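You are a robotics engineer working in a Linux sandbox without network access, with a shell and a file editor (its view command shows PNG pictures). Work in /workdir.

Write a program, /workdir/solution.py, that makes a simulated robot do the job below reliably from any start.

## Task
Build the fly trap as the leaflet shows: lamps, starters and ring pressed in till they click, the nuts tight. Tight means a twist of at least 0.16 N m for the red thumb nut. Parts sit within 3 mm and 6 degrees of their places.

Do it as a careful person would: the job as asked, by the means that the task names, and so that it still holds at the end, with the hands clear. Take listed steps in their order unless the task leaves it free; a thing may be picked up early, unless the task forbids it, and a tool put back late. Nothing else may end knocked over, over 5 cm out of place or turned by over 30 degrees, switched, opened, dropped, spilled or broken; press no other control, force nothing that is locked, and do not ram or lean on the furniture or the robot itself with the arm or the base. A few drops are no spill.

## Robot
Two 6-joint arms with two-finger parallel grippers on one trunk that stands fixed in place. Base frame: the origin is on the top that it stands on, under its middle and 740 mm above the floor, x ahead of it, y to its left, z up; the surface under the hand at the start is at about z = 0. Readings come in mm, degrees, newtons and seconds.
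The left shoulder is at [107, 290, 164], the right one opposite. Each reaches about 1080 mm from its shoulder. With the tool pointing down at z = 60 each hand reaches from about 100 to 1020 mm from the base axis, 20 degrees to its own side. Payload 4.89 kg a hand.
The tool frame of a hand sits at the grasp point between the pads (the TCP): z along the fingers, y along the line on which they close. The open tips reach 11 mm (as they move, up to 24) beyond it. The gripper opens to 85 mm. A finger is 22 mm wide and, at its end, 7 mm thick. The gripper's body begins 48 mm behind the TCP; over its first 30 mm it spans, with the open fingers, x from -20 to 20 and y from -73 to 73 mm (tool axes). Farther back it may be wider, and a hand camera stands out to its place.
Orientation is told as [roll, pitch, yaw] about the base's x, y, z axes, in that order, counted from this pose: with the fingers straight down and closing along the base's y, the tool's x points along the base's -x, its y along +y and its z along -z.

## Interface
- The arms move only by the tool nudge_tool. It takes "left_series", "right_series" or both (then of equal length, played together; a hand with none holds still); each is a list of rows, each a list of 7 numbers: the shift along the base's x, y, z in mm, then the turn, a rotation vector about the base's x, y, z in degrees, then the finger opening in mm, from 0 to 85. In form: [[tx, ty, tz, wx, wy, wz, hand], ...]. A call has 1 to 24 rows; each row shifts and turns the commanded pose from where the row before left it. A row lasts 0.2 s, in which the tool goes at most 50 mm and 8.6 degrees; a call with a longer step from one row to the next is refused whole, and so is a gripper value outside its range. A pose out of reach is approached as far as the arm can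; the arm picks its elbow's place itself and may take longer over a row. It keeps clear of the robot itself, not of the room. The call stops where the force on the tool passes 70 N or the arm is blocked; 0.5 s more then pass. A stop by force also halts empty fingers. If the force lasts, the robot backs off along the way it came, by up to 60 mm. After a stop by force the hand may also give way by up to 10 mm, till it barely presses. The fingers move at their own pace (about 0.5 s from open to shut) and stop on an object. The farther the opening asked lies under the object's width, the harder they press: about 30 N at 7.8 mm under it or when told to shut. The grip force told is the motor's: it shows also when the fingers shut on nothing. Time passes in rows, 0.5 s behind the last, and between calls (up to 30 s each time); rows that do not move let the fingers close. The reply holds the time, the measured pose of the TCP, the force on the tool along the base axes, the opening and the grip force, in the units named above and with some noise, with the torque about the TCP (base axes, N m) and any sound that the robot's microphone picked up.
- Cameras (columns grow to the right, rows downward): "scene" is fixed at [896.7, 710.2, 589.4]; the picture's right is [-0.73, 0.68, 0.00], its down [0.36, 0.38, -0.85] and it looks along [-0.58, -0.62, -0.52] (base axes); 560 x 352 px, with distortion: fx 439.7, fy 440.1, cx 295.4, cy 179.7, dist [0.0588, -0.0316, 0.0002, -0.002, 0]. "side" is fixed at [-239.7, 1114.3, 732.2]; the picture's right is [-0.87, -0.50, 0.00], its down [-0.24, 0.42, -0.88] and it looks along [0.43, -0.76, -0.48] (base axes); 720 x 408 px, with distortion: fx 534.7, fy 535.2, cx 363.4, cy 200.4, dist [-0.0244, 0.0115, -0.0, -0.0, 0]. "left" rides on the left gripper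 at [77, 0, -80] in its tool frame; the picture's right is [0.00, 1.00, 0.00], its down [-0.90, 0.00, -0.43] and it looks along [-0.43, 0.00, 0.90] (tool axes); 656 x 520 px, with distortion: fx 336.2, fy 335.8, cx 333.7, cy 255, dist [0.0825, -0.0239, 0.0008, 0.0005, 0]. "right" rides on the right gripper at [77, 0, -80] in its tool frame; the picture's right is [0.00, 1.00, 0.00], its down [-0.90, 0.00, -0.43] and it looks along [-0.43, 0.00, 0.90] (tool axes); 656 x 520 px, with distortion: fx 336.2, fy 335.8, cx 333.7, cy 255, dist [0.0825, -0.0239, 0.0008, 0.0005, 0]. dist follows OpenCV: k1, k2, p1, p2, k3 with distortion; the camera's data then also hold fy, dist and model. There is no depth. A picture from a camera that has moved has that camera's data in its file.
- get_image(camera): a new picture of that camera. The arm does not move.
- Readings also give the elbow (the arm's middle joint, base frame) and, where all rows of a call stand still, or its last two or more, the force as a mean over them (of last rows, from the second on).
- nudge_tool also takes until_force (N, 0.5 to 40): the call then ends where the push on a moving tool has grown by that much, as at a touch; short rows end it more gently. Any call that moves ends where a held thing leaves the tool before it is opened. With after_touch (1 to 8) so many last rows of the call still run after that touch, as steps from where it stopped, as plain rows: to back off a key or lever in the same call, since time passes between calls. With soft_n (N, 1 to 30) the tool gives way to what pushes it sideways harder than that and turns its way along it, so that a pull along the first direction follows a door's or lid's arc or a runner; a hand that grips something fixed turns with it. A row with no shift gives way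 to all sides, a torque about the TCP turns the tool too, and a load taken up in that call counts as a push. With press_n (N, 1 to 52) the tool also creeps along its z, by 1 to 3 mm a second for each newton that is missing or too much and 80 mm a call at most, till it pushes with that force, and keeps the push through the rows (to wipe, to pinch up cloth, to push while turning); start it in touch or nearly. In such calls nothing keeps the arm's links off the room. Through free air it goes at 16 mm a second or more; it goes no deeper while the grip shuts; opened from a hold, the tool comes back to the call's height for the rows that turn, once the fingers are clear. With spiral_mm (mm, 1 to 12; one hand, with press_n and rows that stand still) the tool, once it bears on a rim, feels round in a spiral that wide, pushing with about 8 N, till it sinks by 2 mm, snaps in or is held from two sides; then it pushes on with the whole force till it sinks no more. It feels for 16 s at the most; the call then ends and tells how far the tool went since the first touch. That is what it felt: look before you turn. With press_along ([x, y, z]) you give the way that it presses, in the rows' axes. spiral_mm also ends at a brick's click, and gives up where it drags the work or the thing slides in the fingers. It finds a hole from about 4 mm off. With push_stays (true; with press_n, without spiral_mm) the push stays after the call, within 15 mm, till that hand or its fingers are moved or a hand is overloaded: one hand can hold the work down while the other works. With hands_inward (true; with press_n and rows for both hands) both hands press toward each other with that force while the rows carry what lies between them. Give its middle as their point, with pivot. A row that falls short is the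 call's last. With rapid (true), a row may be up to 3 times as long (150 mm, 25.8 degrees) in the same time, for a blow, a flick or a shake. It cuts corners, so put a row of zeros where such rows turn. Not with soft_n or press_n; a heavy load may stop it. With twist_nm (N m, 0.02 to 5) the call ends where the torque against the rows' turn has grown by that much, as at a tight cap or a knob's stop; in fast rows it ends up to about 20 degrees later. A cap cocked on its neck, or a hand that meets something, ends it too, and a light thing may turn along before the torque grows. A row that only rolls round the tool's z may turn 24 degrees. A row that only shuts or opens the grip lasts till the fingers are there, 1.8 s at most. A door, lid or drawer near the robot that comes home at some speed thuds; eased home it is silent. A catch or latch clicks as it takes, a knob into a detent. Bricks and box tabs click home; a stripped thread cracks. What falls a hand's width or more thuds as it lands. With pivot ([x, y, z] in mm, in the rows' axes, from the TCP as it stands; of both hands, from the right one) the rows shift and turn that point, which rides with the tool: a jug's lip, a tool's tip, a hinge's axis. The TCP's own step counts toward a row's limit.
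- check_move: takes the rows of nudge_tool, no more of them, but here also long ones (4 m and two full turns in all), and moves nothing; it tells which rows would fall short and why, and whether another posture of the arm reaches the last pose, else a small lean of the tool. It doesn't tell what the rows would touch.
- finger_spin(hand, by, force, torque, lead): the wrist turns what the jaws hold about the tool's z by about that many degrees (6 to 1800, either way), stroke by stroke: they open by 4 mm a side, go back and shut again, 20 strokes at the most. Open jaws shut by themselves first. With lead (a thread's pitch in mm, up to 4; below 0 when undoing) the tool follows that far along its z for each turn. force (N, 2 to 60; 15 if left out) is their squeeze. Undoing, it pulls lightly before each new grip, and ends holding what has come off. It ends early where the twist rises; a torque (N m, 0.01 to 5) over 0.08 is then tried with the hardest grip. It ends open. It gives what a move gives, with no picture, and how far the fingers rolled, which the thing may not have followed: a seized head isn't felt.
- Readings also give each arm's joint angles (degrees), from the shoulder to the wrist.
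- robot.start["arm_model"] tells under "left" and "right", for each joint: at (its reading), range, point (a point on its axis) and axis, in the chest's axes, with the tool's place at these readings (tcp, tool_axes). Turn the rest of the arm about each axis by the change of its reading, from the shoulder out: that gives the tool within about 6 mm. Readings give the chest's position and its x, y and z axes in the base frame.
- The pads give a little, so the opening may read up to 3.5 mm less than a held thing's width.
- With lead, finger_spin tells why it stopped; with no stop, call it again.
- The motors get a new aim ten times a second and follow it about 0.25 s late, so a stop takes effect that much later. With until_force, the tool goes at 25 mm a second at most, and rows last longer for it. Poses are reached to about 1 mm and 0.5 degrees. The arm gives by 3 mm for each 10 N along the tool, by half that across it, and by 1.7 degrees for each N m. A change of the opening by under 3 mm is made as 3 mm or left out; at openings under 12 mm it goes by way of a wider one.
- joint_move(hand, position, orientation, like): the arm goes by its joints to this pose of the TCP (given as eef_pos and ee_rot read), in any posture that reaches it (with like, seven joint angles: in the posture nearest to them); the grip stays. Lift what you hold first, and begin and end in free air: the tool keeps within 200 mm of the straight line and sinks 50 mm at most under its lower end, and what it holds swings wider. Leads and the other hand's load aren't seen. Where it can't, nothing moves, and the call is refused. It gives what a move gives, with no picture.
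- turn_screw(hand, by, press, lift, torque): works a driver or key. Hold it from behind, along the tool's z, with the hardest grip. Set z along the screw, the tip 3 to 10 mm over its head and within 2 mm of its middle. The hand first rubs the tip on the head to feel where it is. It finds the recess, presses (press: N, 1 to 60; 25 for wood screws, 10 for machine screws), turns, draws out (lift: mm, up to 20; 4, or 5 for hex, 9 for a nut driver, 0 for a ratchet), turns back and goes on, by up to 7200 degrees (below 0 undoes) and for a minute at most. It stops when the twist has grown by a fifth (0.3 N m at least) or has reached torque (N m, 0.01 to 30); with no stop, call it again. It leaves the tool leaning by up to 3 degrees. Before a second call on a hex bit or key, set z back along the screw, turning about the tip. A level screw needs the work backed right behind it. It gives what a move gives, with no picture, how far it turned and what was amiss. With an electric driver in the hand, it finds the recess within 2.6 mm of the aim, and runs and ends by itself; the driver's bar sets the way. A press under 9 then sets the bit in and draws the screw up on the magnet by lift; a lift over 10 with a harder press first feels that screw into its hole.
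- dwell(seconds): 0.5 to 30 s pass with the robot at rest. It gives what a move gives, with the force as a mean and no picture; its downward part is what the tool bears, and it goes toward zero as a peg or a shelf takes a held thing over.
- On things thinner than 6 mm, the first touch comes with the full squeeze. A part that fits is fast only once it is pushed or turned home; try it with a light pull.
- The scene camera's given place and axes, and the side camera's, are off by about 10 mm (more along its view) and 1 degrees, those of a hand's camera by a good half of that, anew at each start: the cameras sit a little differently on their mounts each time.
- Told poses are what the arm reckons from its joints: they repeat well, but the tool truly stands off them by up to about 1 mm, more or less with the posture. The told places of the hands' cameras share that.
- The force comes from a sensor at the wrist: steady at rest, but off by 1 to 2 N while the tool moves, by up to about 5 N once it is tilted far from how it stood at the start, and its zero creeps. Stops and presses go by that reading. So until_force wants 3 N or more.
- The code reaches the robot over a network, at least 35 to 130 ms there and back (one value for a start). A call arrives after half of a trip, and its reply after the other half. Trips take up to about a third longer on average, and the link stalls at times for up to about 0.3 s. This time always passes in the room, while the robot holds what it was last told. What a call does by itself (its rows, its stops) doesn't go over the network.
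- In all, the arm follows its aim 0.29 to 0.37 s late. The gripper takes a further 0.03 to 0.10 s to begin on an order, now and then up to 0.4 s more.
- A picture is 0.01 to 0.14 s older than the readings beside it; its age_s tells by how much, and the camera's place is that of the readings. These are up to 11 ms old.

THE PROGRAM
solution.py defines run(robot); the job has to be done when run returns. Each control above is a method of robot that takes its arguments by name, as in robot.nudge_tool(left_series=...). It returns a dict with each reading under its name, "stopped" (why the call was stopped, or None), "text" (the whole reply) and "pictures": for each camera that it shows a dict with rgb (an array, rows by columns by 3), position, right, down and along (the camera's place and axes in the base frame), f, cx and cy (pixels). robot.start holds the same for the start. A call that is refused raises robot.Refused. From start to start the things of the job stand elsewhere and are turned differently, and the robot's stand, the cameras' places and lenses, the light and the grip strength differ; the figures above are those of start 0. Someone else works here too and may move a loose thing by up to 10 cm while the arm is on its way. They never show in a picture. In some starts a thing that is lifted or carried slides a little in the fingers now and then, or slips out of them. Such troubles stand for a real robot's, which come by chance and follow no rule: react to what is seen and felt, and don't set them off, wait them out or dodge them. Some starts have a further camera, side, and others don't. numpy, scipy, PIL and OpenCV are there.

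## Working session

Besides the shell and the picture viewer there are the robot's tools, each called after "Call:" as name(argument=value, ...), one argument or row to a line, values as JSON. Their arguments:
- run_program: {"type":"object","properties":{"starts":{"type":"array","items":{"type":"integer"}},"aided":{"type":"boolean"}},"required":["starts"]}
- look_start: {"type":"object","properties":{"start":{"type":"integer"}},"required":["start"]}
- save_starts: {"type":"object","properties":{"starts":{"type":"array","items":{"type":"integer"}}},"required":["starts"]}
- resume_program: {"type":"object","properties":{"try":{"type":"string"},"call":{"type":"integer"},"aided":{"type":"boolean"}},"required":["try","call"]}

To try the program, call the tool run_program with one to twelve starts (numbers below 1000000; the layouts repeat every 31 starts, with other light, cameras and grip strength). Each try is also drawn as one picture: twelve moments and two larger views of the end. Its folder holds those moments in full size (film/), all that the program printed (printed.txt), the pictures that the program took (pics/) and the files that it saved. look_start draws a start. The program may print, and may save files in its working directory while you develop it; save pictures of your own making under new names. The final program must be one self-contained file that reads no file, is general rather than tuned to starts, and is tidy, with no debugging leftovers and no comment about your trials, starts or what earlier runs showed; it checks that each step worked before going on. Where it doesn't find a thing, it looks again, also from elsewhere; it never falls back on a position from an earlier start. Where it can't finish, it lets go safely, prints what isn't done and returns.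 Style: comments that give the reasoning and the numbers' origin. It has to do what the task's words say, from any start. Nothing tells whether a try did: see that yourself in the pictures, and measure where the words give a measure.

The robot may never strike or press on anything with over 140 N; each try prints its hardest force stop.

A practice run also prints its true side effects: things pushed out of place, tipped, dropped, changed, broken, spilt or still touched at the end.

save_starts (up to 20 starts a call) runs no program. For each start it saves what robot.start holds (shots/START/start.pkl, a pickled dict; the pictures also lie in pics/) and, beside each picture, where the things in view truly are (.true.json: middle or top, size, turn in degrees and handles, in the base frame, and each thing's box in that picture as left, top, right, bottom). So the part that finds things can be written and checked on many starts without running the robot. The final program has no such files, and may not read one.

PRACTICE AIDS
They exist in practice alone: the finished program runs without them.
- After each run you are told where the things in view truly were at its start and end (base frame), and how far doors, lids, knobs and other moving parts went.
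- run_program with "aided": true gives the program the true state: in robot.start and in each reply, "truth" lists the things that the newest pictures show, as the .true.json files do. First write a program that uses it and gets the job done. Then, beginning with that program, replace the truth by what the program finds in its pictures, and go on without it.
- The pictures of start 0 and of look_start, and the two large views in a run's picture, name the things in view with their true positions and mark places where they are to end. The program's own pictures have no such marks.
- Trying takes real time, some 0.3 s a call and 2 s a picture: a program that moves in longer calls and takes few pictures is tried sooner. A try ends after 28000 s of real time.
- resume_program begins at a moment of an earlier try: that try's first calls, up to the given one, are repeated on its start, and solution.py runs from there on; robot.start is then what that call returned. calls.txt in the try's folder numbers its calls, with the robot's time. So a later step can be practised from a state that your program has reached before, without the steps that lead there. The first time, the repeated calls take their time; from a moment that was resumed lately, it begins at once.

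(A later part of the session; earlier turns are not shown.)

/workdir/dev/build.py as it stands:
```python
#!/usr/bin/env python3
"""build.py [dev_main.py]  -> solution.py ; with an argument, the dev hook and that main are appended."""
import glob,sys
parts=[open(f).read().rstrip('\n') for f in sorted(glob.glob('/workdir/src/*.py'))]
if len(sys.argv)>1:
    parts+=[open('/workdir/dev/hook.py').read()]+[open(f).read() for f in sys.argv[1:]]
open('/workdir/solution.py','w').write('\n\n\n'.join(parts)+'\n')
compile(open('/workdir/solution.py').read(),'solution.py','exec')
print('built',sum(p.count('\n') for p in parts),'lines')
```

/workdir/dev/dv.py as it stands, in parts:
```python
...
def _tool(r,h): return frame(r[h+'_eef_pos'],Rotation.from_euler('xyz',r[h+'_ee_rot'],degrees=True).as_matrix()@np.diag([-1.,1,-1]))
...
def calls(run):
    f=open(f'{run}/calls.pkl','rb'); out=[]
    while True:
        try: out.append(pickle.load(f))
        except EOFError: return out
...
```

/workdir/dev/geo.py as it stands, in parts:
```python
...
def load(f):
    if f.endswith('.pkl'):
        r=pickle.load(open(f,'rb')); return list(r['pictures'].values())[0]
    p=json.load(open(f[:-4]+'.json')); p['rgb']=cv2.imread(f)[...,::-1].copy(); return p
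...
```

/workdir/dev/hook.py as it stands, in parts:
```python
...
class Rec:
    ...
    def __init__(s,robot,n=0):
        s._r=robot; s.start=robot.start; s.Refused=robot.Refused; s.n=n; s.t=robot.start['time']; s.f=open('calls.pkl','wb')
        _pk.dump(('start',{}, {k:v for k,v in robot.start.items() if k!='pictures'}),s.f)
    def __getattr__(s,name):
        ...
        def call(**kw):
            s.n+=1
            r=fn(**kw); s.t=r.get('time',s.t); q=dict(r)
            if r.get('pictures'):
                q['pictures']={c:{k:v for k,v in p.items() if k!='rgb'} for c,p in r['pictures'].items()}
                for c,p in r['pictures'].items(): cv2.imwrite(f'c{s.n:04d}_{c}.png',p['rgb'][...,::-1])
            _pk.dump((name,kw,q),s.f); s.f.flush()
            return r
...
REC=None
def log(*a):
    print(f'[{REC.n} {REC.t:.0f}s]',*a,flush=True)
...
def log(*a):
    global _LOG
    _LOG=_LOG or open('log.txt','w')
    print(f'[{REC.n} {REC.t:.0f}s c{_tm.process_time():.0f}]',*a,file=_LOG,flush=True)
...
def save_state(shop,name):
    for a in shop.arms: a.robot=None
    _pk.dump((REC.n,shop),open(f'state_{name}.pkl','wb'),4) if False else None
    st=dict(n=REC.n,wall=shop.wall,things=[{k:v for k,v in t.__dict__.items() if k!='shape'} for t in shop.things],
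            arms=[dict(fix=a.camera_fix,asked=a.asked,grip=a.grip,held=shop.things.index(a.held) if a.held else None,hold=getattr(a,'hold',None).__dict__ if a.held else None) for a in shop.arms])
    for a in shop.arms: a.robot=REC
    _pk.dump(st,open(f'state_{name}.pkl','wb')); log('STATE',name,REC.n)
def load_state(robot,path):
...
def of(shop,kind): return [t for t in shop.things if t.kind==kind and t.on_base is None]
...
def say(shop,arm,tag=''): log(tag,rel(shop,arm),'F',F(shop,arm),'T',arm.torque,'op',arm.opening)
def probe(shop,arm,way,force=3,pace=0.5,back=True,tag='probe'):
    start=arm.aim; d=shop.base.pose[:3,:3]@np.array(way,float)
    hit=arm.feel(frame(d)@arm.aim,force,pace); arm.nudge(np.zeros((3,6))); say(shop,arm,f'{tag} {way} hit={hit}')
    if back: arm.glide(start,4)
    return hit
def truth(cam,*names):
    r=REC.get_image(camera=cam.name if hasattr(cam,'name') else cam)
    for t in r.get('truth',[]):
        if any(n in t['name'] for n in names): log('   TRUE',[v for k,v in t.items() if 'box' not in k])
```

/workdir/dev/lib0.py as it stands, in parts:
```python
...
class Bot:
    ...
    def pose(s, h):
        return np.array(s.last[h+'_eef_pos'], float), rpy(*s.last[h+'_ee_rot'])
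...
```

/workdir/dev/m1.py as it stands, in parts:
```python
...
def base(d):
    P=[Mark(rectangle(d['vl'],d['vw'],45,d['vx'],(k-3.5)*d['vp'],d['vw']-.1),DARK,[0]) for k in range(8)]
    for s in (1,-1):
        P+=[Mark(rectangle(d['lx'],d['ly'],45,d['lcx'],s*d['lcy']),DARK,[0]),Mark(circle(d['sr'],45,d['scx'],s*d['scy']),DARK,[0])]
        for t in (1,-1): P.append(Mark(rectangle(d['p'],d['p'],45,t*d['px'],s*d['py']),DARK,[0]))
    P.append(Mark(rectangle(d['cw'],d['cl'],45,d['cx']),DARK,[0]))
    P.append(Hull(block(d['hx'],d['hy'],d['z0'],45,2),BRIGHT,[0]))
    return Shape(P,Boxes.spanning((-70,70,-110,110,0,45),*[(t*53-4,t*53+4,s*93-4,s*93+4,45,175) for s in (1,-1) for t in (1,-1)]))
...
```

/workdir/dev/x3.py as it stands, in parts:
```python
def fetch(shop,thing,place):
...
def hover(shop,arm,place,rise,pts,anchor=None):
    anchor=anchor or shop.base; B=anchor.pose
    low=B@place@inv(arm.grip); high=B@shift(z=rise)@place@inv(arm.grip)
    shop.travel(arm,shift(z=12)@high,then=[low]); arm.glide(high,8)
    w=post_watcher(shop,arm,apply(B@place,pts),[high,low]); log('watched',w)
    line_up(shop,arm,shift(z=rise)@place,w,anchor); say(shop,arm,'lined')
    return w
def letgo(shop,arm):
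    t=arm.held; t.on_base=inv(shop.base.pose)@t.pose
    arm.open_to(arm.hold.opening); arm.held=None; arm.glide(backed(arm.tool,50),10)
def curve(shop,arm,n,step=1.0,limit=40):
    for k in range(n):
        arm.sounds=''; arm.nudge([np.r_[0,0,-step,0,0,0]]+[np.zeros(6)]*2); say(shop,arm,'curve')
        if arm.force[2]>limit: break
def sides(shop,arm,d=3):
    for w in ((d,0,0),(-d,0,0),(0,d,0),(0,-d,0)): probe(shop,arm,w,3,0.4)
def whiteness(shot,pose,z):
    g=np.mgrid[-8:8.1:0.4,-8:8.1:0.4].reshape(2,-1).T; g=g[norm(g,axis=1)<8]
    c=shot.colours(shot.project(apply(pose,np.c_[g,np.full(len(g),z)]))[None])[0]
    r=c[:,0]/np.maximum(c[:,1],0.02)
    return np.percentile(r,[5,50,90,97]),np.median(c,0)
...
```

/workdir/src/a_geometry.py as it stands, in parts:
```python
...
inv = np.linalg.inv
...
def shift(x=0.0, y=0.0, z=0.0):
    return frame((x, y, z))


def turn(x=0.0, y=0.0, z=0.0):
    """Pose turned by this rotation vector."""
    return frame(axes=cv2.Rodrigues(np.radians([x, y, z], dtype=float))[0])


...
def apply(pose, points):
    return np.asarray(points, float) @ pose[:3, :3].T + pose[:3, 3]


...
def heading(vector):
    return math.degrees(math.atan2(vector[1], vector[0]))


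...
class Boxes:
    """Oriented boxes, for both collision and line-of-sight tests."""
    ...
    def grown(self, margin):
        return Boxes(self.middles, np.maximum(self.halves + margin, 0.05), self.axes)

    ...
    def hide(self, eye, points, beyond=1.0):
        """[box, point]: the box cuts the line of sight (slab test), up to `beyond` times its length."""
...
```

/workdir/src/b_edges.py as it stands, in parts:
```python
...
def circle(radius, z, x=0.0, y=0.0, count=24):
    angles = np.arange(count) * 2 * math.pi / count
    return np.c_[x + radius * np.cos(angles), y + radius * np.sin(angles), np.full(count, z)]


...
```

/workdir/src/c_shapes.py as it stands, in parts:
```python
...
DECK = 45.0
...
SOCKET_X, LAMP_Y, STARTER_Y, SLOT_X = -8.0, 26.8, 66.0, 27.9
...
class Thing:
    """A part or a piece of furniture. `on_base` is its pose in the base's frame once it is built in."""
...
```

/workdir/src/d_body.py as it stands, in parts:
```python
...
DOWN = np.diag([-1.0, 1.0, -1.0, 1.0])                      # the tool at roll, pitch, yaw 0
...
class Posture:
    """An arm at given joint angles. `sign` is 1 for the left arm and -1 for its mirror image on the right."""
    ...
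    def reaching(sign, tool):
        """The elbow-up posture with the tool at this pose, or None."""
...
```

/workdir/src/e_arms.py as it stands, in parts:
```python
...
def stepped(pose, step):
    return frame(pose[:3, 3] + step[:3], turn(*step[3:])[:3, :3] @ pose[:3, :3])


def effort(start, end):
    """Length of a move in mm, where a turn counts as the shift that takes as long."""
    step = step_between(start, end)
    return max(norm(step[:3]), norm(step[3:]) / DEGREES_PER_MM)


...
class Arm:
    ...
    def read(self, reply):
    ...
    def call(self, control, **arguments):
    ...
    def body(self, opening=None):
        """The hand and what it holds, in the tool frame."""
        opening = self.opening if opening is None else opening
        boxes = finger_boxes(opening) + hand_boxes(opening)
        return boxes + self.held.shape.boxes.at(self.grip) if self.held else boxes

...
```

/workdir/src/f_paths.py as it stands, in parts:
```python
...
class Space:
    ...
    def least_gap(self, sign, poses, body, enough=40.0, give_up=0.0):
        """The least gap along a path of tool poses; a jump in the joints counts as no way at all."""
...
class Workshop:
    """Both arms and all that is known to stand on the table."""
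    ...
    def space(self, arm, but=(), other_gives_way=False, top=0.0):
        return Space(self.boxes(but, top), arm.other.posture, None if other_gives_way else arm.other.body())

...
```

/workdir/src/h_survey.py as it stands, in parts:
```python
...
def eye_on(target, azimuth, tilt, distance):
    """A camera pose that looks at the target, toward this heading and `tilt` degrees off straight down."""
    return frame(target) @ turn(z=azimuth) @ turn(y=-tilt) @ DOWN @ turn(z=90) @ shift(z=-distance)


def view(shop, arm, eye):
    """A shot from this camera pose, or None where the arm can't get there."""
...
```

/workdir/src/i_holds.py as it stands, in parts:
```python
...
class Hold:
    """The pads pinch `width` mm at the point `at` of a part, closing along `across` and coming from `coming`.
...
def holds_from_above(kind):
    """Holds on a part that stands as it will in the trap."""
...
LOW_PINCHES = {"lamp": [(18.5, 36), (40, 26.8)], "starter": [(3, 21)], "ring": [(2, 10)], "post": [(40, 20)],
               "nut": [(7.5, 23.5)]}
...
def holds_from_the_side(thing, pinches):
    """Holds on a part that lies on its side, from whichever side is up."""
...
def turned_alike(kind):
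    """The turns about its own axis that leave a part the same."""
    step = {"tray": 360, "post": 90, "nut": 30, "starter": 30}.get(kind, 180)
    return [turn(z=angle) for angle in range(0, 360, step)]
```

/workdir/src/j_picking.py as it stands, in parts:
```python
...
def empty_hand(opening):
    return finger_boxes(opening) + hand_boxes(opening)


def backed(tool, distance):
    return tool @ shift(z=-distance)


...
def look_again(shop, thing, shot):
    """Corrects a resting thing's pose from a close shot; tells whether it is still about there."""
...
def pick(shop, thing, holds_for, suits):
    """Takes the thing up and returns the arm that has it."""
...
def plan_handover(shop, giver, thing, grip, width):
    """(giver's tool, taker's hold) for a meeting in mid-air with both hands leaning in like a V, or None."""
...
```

Call:
resume_program(
  try="012_start0",
  call=251,
  aided=true,
)

```text
start 0: the program ran to its end; ended at 427 s after 20 calls; force stops 0; side effects: none; picture: runs/013_start0/film.png
truly, at the start (base frame, mm): wide grille middle [483.0, 280.0, 59.0], turned -90.0 degrees; narrow grille middle [411.0, 341.0, 59.0], turned -90.0 degrees; wide grille middle [519.0, 280.0, 59.0], turned -90.0 degrees; narrow grille middle [411.0, 219.0, 59.0], turned -90.0 degrees; yellow trap card middle [447.0, 280.0, 59.0], turned -90.0 degrees; grooved post middle [347.0, 362.0, 72.0], turned -96.0 degrees; grooved post middle [343.0, 327.0, 72.0], turned -96.0 degrees; grooved post middle [340.0, 291.0, 72.0], turned -96.0 degrees; grooved post middle [336.0, 255.0, 72.0], turned -96.0 degrees; fly trap roof middle [438.0, -331.0, 12.0], turned -97.0 degrees; orange catch tray middle [183.0, -118.0, 10.0], turned -110.0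 degrees; blue lamp middle [382.0, 473.0, 8.0], turned 118.0 degrees; lamp starter middle [241.0, 363.0, 11.0], turned -93.0 degrees; blue lamp middle [607.0, 285.0, 8.0], turned -172.0 degrees; lamp starter middle [535.0, 24.0, 11.0], turned 163.0 degrees; red thumb nut middle [229.0, -443.0, 8.0], turned -57.0 degrees
truly, at the end (base frame, mm): wide grille middle [483.0, 280.0, 59.0], turned -90.0 degrees; narrow grille middle [411.0, 341.0, 59.0], turned -90.0 degrees; wide grille middle [519.0, 280.0, 59.0], turned -90.0 degrees; narrow grille middle [411.0, 219.0, 59.0], turned -90.0 degrees; yellow trap card middle [447.0, 280.0, 59.0], turned -90.0 degrees; grooved post middle [347.0, 362.0, 72.0], turned -96.0 degrees; grooved post middle [343.0, 327.0, 72.0], turned -96.0 degrees; grooved post middle [340.0, 291.0, 72.0], turned -96.0 degrees; grooved post middle [336.0, 255.0, 72.0], turned -96.0 degrees; fly trap roof middle [438.0, -331.0, 12.0], turned -97.0 degrees; orange catch tray middle [331.0, 0.0, 16.0], turned -90.0 degrees; blue lamp middle [367.0, 27.0, 86.0], turned -90.0 degrees; lamp starter middle [241.0, 363.0, 11.0], turned -93.0 degrees; blue lamp middle [367.0, -27.0, 86.0], turned -90.0 degrees; lamp starter middle [535.0, 24.0, 11.0], turned 163.0 degrees; red thumb nut middle [229.0, -443.0, 8.0], turned -57.0 degrees
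Traceback (most recent call last):
  File "solution.py", line 1696, in run
    try: fn(robot)
         ~~^^^^^^^
  File "solution.py", line 1777, in run
    truth(s.arm,'starter')
          ^^^^^
AttributeError: 'NoneType' object has no attribute 'arm'
```

```bash
cd /workdir && cut -c1-350 runs/013_start0/log.txt
```

```text
[254 394s c1] probe (0, 0, -12) hit=True [  -6.65  -25.94   43.48    0.06   -0.31 -179.96] F [0.19 0.05 0.06] T [-0.01  0.02  0.01] op 11.6
[255 398s c1]   > right nudge_tool ['the right tool went since the first touch: [-1.5, -1.4, -8.0]', 'heard: snap', 'stopped in row 2 (right hand): it sank and bears again, or is held from two sides; the commanded pose is now the measured one']
[255 398s c1] spiral [  -8.78  -27.14   35.19   -0.57   -0.31 -179.96] F [-1.29 -1.48  6.84] T [ 0.06 -0.01  0.  ] op 11.6
[256 398s c1]    TRUE ['blue lamp', [367.0, 27.0, 86.0], [36.0, 19.0, 102.0], -90.0, 0, [35.0, 137.0]]
[256 398s c1]    TRUE ['blue lamp', [367.0, -27.0, 86.0], [36.0, 19.0, 102.0], -90.0, 0, [35.0, 137.0]]
[258 403s c1] probe (0, 0, -16) hit=True [  -8.63  -27.04   35.19   -0.41   -0.31 -179.96] F [ 0.07 -0.24  0.44] T [ 0.01 -0.04  0.01] op 11.6
[259 403s c1]    TRUE ['blue lamp', [367.0, 27.0, 86.0], [36.0, 19.0, 102.0], -90.0, 0, [35.0, 137.0]]
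[259 403s c1]    TRUE ['blue lamp', [367.0, -27.0, 86.0], [36.0, 19.0, 102.0], -90.0, 0, [35.0, 137.0]]
[262 406s c1]    TRUE ['blue lamp', [367.0, 27.0, 86.0], [36.0, 19.0, 102.0], -90.0, 0, [35.0, 137.0]]
[262 406s c1]    TRUE ['blue lamp', [367.0, -27.0, 86.0], [36.0, 19.0, 102.0], -90.0, 0, [35.0, 137.0]]
[262 406s c1] STATE lamp2 262
[266 416s c1]     fit_resting < look_again [266] [1.] 74 [ 0.02 -0.77  0.01 -0.    0.   -0.43] +- [0.21 0.4  0.38 0.15 0.15 0.72]
[266 416s c1] end 36 266 (array([0.37, 0.38, 0.4 , 0.41]), array([0.29, 0.76, 0.48], dtype=float32))
[270 427s c1]     fit_resting < look_again [270] [1.] 72 [ 1.14  1.17 -0.    0.    0.    0.14] +- [0.29 0.6  0.36 0.15 0.15 0.76]
[270 427s c1] end 0 270 (array([0.36, 0.38, 0.7 , 0.78]), array([0.23, 0.58, 0.38], dtype=float32))
[271 427s c1]    TRUE ['lamp starter', [241.0, 363.0, 11.0], [21.0, 21.0, 36.0], -93.0, 90, [0.0, 21.0]]
[271 427s c1]    TRUE ['lamp starter', [535.0, 24.0, 11.0], [21.0, 21.0, 36.0], 163.0, 90, [0.0, 21.0]]
[271 427s c1] Traceback (most recent call last):
  File "solution.py", line 1696, in run
    try: fn(robot)
         ~~^^^^^^^
  File "solution.py", line 1777, in run
    truth(s.arm,'starter')
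          ^^^^^
AttributeError: 'NoneType' object has no attribute 'arm'
```

```bash
cd /workdir && cat >> src/h_survey.py <<'E'


def close_look(shop, points, azimuths, tilts, distances, but=(), arms=None):
    """A shot that shows these points, from the first free one of the viewpoints, or None."""
    target, blinds = np.mean(points, axis=0), shop.blinds(but).grown(-0.5)
    arms = arms or sorted((arm for arm in shop.arms if not arm.held), key=lambda arm: -arm.sign * target[1])
    ranks = itertools.product(*(enumerate(choices) for choices in (azimuths, tilts, distances)))
    for (_, azimuth), (_, tilt), (_, distance) in sorted(ranks, key=lambda trio: sum(rank for rank, _ in trio)):
        eye = eye_on(target, azimuth, tilt, distance)
        if blinds.hide(eye[:3, 3], points).any(0).mean() < 0.2:
            for arm in arms:
                shot = view(shop, arm, eye)
                if shot and shot.robot.hide(shot.eye[:3, 3], points).any(0).mean() < 0.2:
                    return shot
    return None
E
cat > dev/x4.py <<'E'
def soft(shop,arm,press,n=4,s=2):
    r=arm.call('nudge_tool',**{arm.name+'_series':[[0,0,0,0,0,0,arm.asked]]*n},press_n=press,soft_n=s,press_along=[0,0,-1]); arm.aim=arm.tool; say(shop,arm,'soft')
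@guarded
def run(robot):
    shop=load_state(robot,'013_start0/state_lamp2.pkl')
    for st in of(shop,'starter'):
        for z,out in ((36,1),(0,-1)):
            h=heading(-st.pose[:3,2]*out)
            s=close_look(shop,apply(st.pose,circle(7,z,count=6)),[h,h+25,h-25],(50,40,30),(190,240,300),[st])
            if s:
                look_again(shop,st,s); w=whiteness(s,st.pose,z); log('end',z,s.n,w)
                if (w[0][3]-w[0][1]>0.12)!=(z==36): st.pose=st.pose@shift(z=36)@turn(y=180)
                break
    save_state(shop,'labels')
    st=of(shop,'starter')[0]
    arm,place=fetch(shop,st,shift(SOCKET_X,STARTER_Y,DECK-8))
    hover(shop,arm,place,8+6,[(0,0,0),(0,10,10),(0,-10,10)])
    truth(arm.other,'starter')
    save_state(shop,'starter_hover')
    probe(shop,arm,(0,0,-11),5,1,False)
    sides(shop,arm)
    probe(shop,arm,(0,0,-16),5,1,False)
    curve(shop,arm,8,1.0,25)
    probe(shop,arm,(0,0,-3),3,1,False)
    letgo(shop,arm); truth(arm.other,'starter')
    save_state(shop,'starter1')
    st=of(shop,'starter')[0]
    arm,place=fetch(shop,st,shift(SOCKET_X,-STARTER_Y,DECK-8))
    hover(shop,arm,place,8+6,[(0,0,0),(0,10,10),(0,-10,10)])
    probe(shop,arm,(0,0,-20),5,1,False)
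    probe(shop,arm,(0,0,-16),28,1,False)
    letgo(shop,arm); truth(arm.other,'starter')
    save_state(shop,'starter2')
    arm,place=fetch2(shop,of(shop,'card')[0],shift(SLOT_X,0,DECK-6))
    hover(shop,arm,place,6+6,[(0,60,0),(0,-60,0),(0,60,100),(0,-60,100)])
    truth(arm.other,'card')
    save_state(shop,'card_hover')
    probe(shop,arm,(0,0,-10),5,1,False)
    sides(shop,arm,2)
    probe(shop,arm,(0,0,-12),5,1,False)
    truth(arm.other,'card')
def fetch2(shop,thing,place):
    def gap(arm,grip,opening,t):
        return shop.space(arm,[thing],True).least_gap(arm.sign,[shop.base.pose@shift(z=z)@place@t@inv(grip) for z in (140,60,30,0)],empty_hand(opening),5)
    arm=pick(shop,thing,lambda t:holds_from_above(t.kind),lambda a,h:any(gap(a,inv(h.pose),h.opening,t)>1 for t in turned_alike(thing.kind)))
    log('picked',arm.name,arm.opening,arm.hold.cost,arm.force)
    gaps=[gap(arm,arm.grip,arm.hold.opening,t) for t in turned_alike(thing.kind)]; log(np.array(gaps))
    places=[place@t for t in turned_alike(thing.kind)]
    best=max(range(len(gaps)),key=lambda k:min(gaps[k],4)-(abs(Posture.reaching(arm.sign,shop.base.pose@places[k]@inv(arm.grip)).joints[5])/100 if gaps[k]>0 else 0))
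    return arm,places[best]
E
python dev/build.py dev/x3.py dev/x4.py
```

```text
built 1780 lines
```

Call:
resume_program(
  try="013_start0",
  call=262,
  aided=true,
)

```text
start 0: the program ran to its end; ended at 558 s after 86 calls; force stops 0; side effects: ft starter is still touched; picture: runs/014_start0/film.png
truly, at the start (base frame, mm): wide grille middle [483.0, 280.0, 59.0], turned -90.0 degrees; narrow grille middle [411.0, 341.0, 59.0], turned -90.0 degrees; wide grille middle [519.0, 280.0, 59.0], turned -90.0 degrees; narrow grille middle [411.0, 219.0, 59.0], turned -90.0 degrees; yellow trap card middle [447.0, 280.0, 59.0], turned -90.0 degrees; grooved post middle [347.0, 362.0, 72.0], turned -96.0 degrees; grooved post middle [343.0, 327.0, 72.0], turned -96.0 degrees; grooved post middle [340.0, 291.0, 72.0], turned -96.0 degrees; grooved post middle [336.0, 255.0, 72.0], turned -96.0 degrees; fly trap roof middle [438.0, -331.0, 12.0], turned -97.0 degrees; orange catch tray middle [183.0, -118.0, 10.0], turned -110.0 degrees; blue lamp middle [382.0, 473.0, 8.0], turned 118.0 degrees; lamp starter middle [241.0, 363.0, 11.0], turned -93.0 degrees; blue lamp middle [607.0, 285.0, 8.0], turned -172.0 degrees; lamp starter middle [535.0, 24.0, 11.0], turned 163.0 degrees; red thumb nut middle [229.0, -443.0, 8.0], turned -57.0 degrees
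truly, at the end (base frame, mm): wide grille middle [483.0, 280.0, 59.0], turned -90.0 degrees; narrow grille middle [411.0, 341.0, 59.0], turned -90.0 degrees; wide grille middle [519.0, 280.0, 59.0], turned -90.0 degrees; narrow grille middle [411.0, 219.0, 59.0], turned -90.0 degrees; yellow trap card middle [447.0, 280.0, 59.0], turned -90.0 degrees; grooved post middle [347.0, 362.0, 72.0], turned -96.0 degrees; grooved post middle [343.0, 327.0, 72.0], turned -96.0 degrees; grooved post middle [340.0, 291.0, 72.0], turned -96.0 degrees; grooved post middle [336.0, 255.0, 72.0], turned -96.0 degrees; fly trap roof middle [438.0, -331.0, 12.0], turned -97.0 degrees; orange catch tray middle [331.0, 0.0, 16.0], turned -90.0 degrees; blue lamp middle [367.0, 27.0, 86.0], turned -90.0 degrees; lamp starter middle [367.0, 66.0, 55.0], turned -178.0 degrees; blue lamp middle [367.0, -27.0, 86.0], turned -90.0 degrees; lamp starter middle [300.0, 6.0, 264.0], turned 88.0 degrees; red thumb nut middle [229.0, -443.0, 8.0], turned -57.0 degrees
Traceback (most recent call last):
  File "solution.py", line 1711, in run
    try: fn(robot)
         ~~^^^^^^^
  File "solution.py", line 1797, in run
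    arm,place=fetch(shop,st,shift(SOCKET_X,-STARTER_Y,DECK-8))
              ~~~~~^^^^^^^^^^^^^^^^^^^^^^^^^^^^^^^^^^^^^^^^^^^
  File "solution.py", line 1737, in fetch
    arm=hand_over(shop,arm)
  File "solution.py", line 1530, in hand_over
    raise NoWay(f"no way to the {thing.kind} in the other hand")
<run_path>.NoWay: no way to the starter in the other hand
```

```bash
cd /workdir && cut -c1-200 runs/014_start0/log.txt
```

```text
[266 416s c1]     fit_resting < look_again [266] [1.] 57 [ 0.58 -1.09 -0.04  0.   -0.   -0.64] +- [0.16 0.65 0.39 0.15 0.15 0.92]
[266 416s c1] end 36 266 (array([0.36, 0.37, 0.39, 0.4 ]), array([0.27, 0.72, 0.45], dtype=float32))
[270 424s c1]     fit_resting < look_again [270] [1.] 60 [-0.3  -0.01 -0.01 -0.   -0.   -0.72] +- [0.39 0.2  0.39 0.15 0.15 1.04]
[270 424s c1] end 36 270 (array([0.41, 0.44, 0.74, 0.79]), array([0.29, 0.66, 0.43], dtype=float32))
[270 424s c1] STATE labels 270
[274 434s c1]     fit_resting < look_again [274] [0.99] 90 [ 0.07  0.95  0.03 -0.    0.    0.29] +- [0.09 0.2  0.36 0.15 0.15 0.52]
[278 440s c1] picked right 21.3 [0. 0. 3.] 0.0
[284 458s c2]     fit_resting < hand_over [284] [0.94] 84 [ 0.03  0.63  0.92  0.18  0.41 -0.46] +- [0.47 0.6  0.57 0.41 1.71 1.71]
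[289 466s c2] has left 21.3
[289 466s c2] gaps [  3.31 -10.77  -2.92  -5.97  -4.44 -13.16   4.   -10.77   -inf  -5.97  -3.07 -13.16]
[294 485s c3] watched True
[298 488s c3]     fit_trap < sight [296] [0.81] 997 [-0.4  -0.16  0.12 -0.01  0.01 -0.14] +- [0.07 0.05 0.04 0.05 0.05 0.03]
[298 488s c3]     fit_trap < sight [298] [0.95] 619 [ 0.26 -0.09  0.04  0.16  0.23  0.17] +- [0.14 0.07 0.08 0.04 0.07 0.08]
[298 488s c3]     fit_held < line_up [296, 298] [0.   0.82] 22 [-0.21 -0.02  0.51  0.03  1.29 -0.01] +- [1.47 1.   0.54 0.99 4.29 2.  ]
[303 492s c4]     fit_trap < sight [301] [0.79] 1007 [-0.1  -0.04 -0.18  0.    0.04  0.  ] +- [0.07 0.05 0.05 0.05 0.05 0.03]
[303 492s c4]     fit_trap < sight [303] [0.94] 618 [ 0.36 -0.13  0.22  0.16  0.2   0.17] +- [0.14 0.07 0.08 0.04 0.07 0.08]
[303 492s c4]     fit_held < line_up [301, 303] [0.   0.74] 23 [-0.2  -0.01  0.06  0.03  1.21 -0.01] +- [1.51 1.   0.56 1.   4.13 2.  ]
[308 496s c4]     fit_trap < sight [306] [0.8] 1009 [-0.05 -0.05  0.02  0.01 -0.02  0.01] +- [0.07 0.05 0.04 0.05 0.05 0.03]
[308 496s c4]     fit_trap < sight [308] [0.94] 618 [ 0.42 -0.09  0.18  0.15  0.23  0.15] +- [0.14 0.07 0.08 0.04 0.07 0.08]
[308 496s c4]     fit_held < line_up [306, 308] [0.   0.78] 23 [ 0.02 -0.01  0.07  0.03 -0.5  -0.02] +- [1.57 1.   0.56 1.   4.33 2.  ]
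[309 497s c4] lined [  -8.28   66.12   51.02   -0.19   -0.19 -179.98] F [-0.5 -0.3  0.5] T [ 0.06 -0.07 -0.01] op 21.3
[310 497s c4]    TRUE ['lamp starter', [366.0, 66.0, 69.0], [21.0, 21.0, 36.0], -178.0, 2, [51.0, 88.0]]
[310 497s c4]    TRUE ['lamp starter', [535.0, 24.0, 11.0], [21.0, 21.0, 36.0], 163.0, 90, [0.0, 21.0]]
[310 497s c4] STATE starter_hover 310
[312 502s c4] probe (0, 0, -11) hit=False [  -7.54   65.81   39.82   -0.04   -0.19 -179.99] F [-0.06 -0.57  0.71] T [ 0.04 -0.14  0.  ] op 21.3
[314 505s c4] probe (3, 0, 0) hit=True [  -7.07   65.91   39.81   -0.51   -0.19 -179.97] F [-1.21 -0.41  0.51] T [ 0.03 -0.14  0.01] op 21.3
[317 508s c4] probe (-3, 0, 0) hit=True [  -7.77   65.53   40.13    0.12    0.28 -179.99] F [ 0.21 -0.73  0.62] T [ 0.07 -0.07  0.  ] op 21.3
[320 513s c4] probe (0, 3, 0) hit=True [ -7.44  65.79  40.01   0.04   0.67 179.91] F [-0.94 -0.06  0.67] T [-0.01 -0.14  0.01] op 21.3
[323 516s c4] probe (0, -3, 0) hit=True [ -7.34  65.58  39.93   0.04  -0.59 179.91] F [-0.61  1.33  0.04] T [-0.07 -0.11  0.  ] op 21.3
[326 521s c4] probe (0, 0, -16) hit=True [ -7.4   65.53  38.12  -0.28  -0.28 179.91] F [-0.64  0.08  1.03] T [-0.01 -0.06  0.  ] op 21.3
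[327 522s c4] curve [ -7.3   65.53  38.02  -0.28  -0.28 179.91] F [-0.98  0.4   2.77] T [ 0.01 -0.03  0.01] op 21.3
[328 523s c4] curve [ -7.37  65.53  37.92  -0.12  -0.28 179.91] F [-1.61  0.97  5.55] T [ 0.   -0.02  0.01] op 21.3
[329 525s c4] curve [ -7.33  65.59  37.82  -0.43   0.04 179.9 ] F [-0.49 -0.22  7.5 ] T [-0.06 -0.05  0.01] op 21.3
[330 526s c4] curve [ -7.2   65.63  37.72  -0.28  -0.28 179.91] F [-2.52  1.26 10.62] T [ 0.01 -0.06  0.01] op 21.3
[331 527s c4] curve [ -7.13  65.66  37.62  -0.44  -0.12 179.9 ] F [-1.73  0.45 12.64] T [-0.01 -0.08  0.01] op 21.3
[332 529s c5]   > left nudge_tool ['heard: snap']
[332 529s c5] curve [ -7.38  65.83  36.62  -0.12  -0.28 179.91] F [-3.95  2.19 14.61] T [0.07 0.01 0.01] op 21.3
[333 530s c5] curve [ -7.38  65.83  36.62  -0.12  -0.28 179.91] F [-4.46  2.5  17.06] T [0.11 0.05 0.01] op 21.3
[334 531s c5] curve [  -7.38   65.83   36.62    0.12    0.28 -179.99] F [-5.15  2.88 19.75] T [ 0.13 -0.04  0.02] op 21.3
[336 534s c5] probe (0, 0, -3) hit=True [ -7.38  65.96  36.62  -0.12  -0.12 179.91] F [-1.31  0.83  1.05] T [-0.02 -0.13  0.01] op 21.3
[339 537s c5]    TRUE ['lamp starter', [367.0, 66.0, 55.0], [21.0, 21.0, 36.0], -178.0, 0, [37.0, 73.0]]
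[339 537s c5]    TRUE ['lamp starter', [535.0, 24.0, 11.0], [21.0, 21.0, 36.0], 163.0, 90, [0.0, 21.0]]
[339 537s c5] STATE starter1 339
[343 545s c5]     fit_resting < look_again [343] [0.93] 92 [ 0.16 -0.11  0.07  0.    0.    0.53] +- [0.15 0.08 0.36 0.15 0.15 0.45]
[347 552s c5] picked left 21.3 [0. 0. 3.] 0.0
[348 558s c5] Traceback (most recent call last):
  File "solution.py", line 1711, in run
    try: fn(robot)
         ~~^^^^^^^
  File "solution.py", line 1797, in run
    arm,place=fetch(shop,st,shift(SOCKET_X,-STARTER_Y,DECK-8))
              ~~~~~^^^^^^^^^^^^^^^^^^^^^^^^^^^^^^^^^^^^^^^^^^^
  File "solution.py", line 1737, in fetch
    arm=hand_over(shop,arm)
  File "solution.py", line 1530, in hand_over
    raise NoWay(f"no way to the {thing.kind} in the other hand")
<run_path>.NoWay: no way to the starter in the other hand
```

```bash
cd /workdir && cat >> dev/dv.py <<'E'
class Fake:
    """Kinematics-only robot for planning offline."""
    class Refused(Exception): pass
    def __init__(s,reply):
        s.start=dict(reply); s.start['text']=''; s.rows=0
    def nudge_tool(s,**kw):
        r=s.start
        for h,sg in (('left',1),('right',-1)):
            if h+'_series' in kw:
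                t=_tool(r,h)
                for row in kw[h+'_series']: t=stepped(t,np.array(row[:6])); s.rows+=1
                p=Posture.reaching(sg,t)
                r[h+'_eef_pos']=t[:3,3]; r[h+'_ee_rot']=Rotation.from_matrix((t@DOWN)[:3,:3]).as_euler('xyz',degrees=True)
                if p: r[h+'_joint angles']=np.insert(p.joints,2,0)
                r[h+'_opening']=max(row[6],getattr(s,h+'_width',0))
        r['stopped']=None
        return r
def offline(run,name,n=None):
    st=pickle.load(open(f'/workdir/runs/{run}/state_{name}.pkl','rb'))
    if 'reply' in st and n is None: reply=st['reply']
    else:
        C=calls(f'/workdir/runs/{run}'); reply=[c[2] for c in C[:n] if 'left_eef_pos' in c[2]][-1]
    shop=Workshop(Fake(reply)); shop.wall=st['wall']; shop.unseen=Boxes()
    for d in st['things']:
        t=Thing(d['kind'],d['pose']); t.__dict__.update(d); shop.things.append(t)
    shop.base=shop.things[0]
    for a,d in zip(shop.arms,st['arms']):
        a.camera_fix,a.asked,a.grip=d['fix'],d['asked'],d['grip']
        if d['held'] is not None: a.held=shop.things[d['held']]; a.hold=Hold.__new__(Hold); a.hold.__dict__.update(d['hold'])
    return shop
E
python - <<'E'
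p='/workdir/dev/hook.py'; s=open(p).read()
s=s.replace("s.f=open('calls.pkl','wb')","s.f=open('calls.pkl','wb'); s.last={k:v for k,v in robot.start.items() if k not in ('pictures','truth')}")
s=s.replace("            _pk.dump((name,kw,q),s.f); s.f.flush()","            if 'left_eef_pos' in q: s.last={k:v for k,v in q.items() if k not in ('pictures','truth')}\n            _pk.dump((name,kw,q),s.f); s.f.flush()")
s=s.replace("st=dict(n=REC.n,","st=dict(n=REC.n,reply=REC.last,")
s=s.replace("    _pk.dump((REC.n,shop),open(f'state_{name}.pkl','wb'),4) if False else None\n","")
open(p,'w').write(s)
E
cat > tmp/h.py <<'E'
exec(open('dev/dv.py').read())
shop=offline('014_start0','starter1',10**6)
st=[t for t in shop.things if t.kind=='starter' and t.on_base is None][0]
g=shop.left
print(g.tool, g.posture.joints, shop.right.posture.joints)
for h in holds_from_the_side(st,LOW_PINCHES['starter'])[:4]:
    g.held=st; g.hold=h; g.grip=inv(h.pose); plan=plan_handover(shop,g,st,g.grip,21)
    if plan and effort(plan[0],g.tool)<30:
        st.pose=g.tool@g.grip; hold=plan[1]; t=shop.right
        for d in (0,20,40,60,80):
            P=Posture.reaching(-1,backed(st.pose@hold.pose,d)); sp=shop.space(t)
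            print(d,P.joints,sp.gap(P,t.body()),sp.gap(P,t.body(hold.opening)),t.opening)
E
python tmp/h.py; python - <<'E'
import cv2
b=cv2.imread('/workdir/runs/014_start0/f0308_fit_held_306.jpg'); a=cv2.imread('/workdir/runs/014_start0/f0284_fit_resting_284.jpg')
import numpy as np
cv2.imwrite('/workdir/tmp/o.jpg',cv2.resize(np.hstack([a,b]),None,fx=0.66,fy=0.66,interpolation=cv2.INTER_AREA))
E
```

```text
[[  0.    -1.    -0.   300.4 ]
 [ -0.71  -0.    -0.71  27.9 ]
 [  0.71   0.    -0.71 265.1 ]
 [  0.     0.     0.     1.  ]] [ 18.3 -21.9 134.6 129.9  47.7 115.1] [ 69.   15.3 122.1 153.  127.2  64.4]
0 [ 21.42 -20.16 131.83 131.49  48.73  29.05] 5.559941419788196 -0.5242714840658422 85.0
20 [ 18.94 -23.22 130.86 125.36  47.93  25.9 ] 5.575279932141264 6.691602673272289 85.0
40 [ 16.32 -26.03 129.62 119.02  47.18  22.51] 15.71918012523225 19.75898163719431 85.0
60 [ 13.58 -28.54 128.12 112.51  46.51  18.86] 18.71917990148136 30.59664808568904 85.0
80 [ 10.71 -30.74 126.36 105.87  45.93  14.96] 34.082234514481904 40.0 85.0
0 [ 21.42 -20.16 131.83 131.49  48.73  29.05] 5.559941419788196 -0.5242714840658422 85.0
20 [ 18.94 -23.22 130.86 125.36  47.93  25.9 ] 5.575279932141264 6.691602673272289 85.0
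40 [ 16.32 -26.03 129.62 119.02  47.18  22.51] 15.71918012523225 19.75898163719431 85.0
60 [ 13.58 -28.54 128.12 112.51  46.51  18.86] 18.71917990148136 30.59664808568904 85.0
80 [ 10.71 -30.74 126.36 105.87  45.93  14.96] 34.082234514481904 40.0 85.0
```

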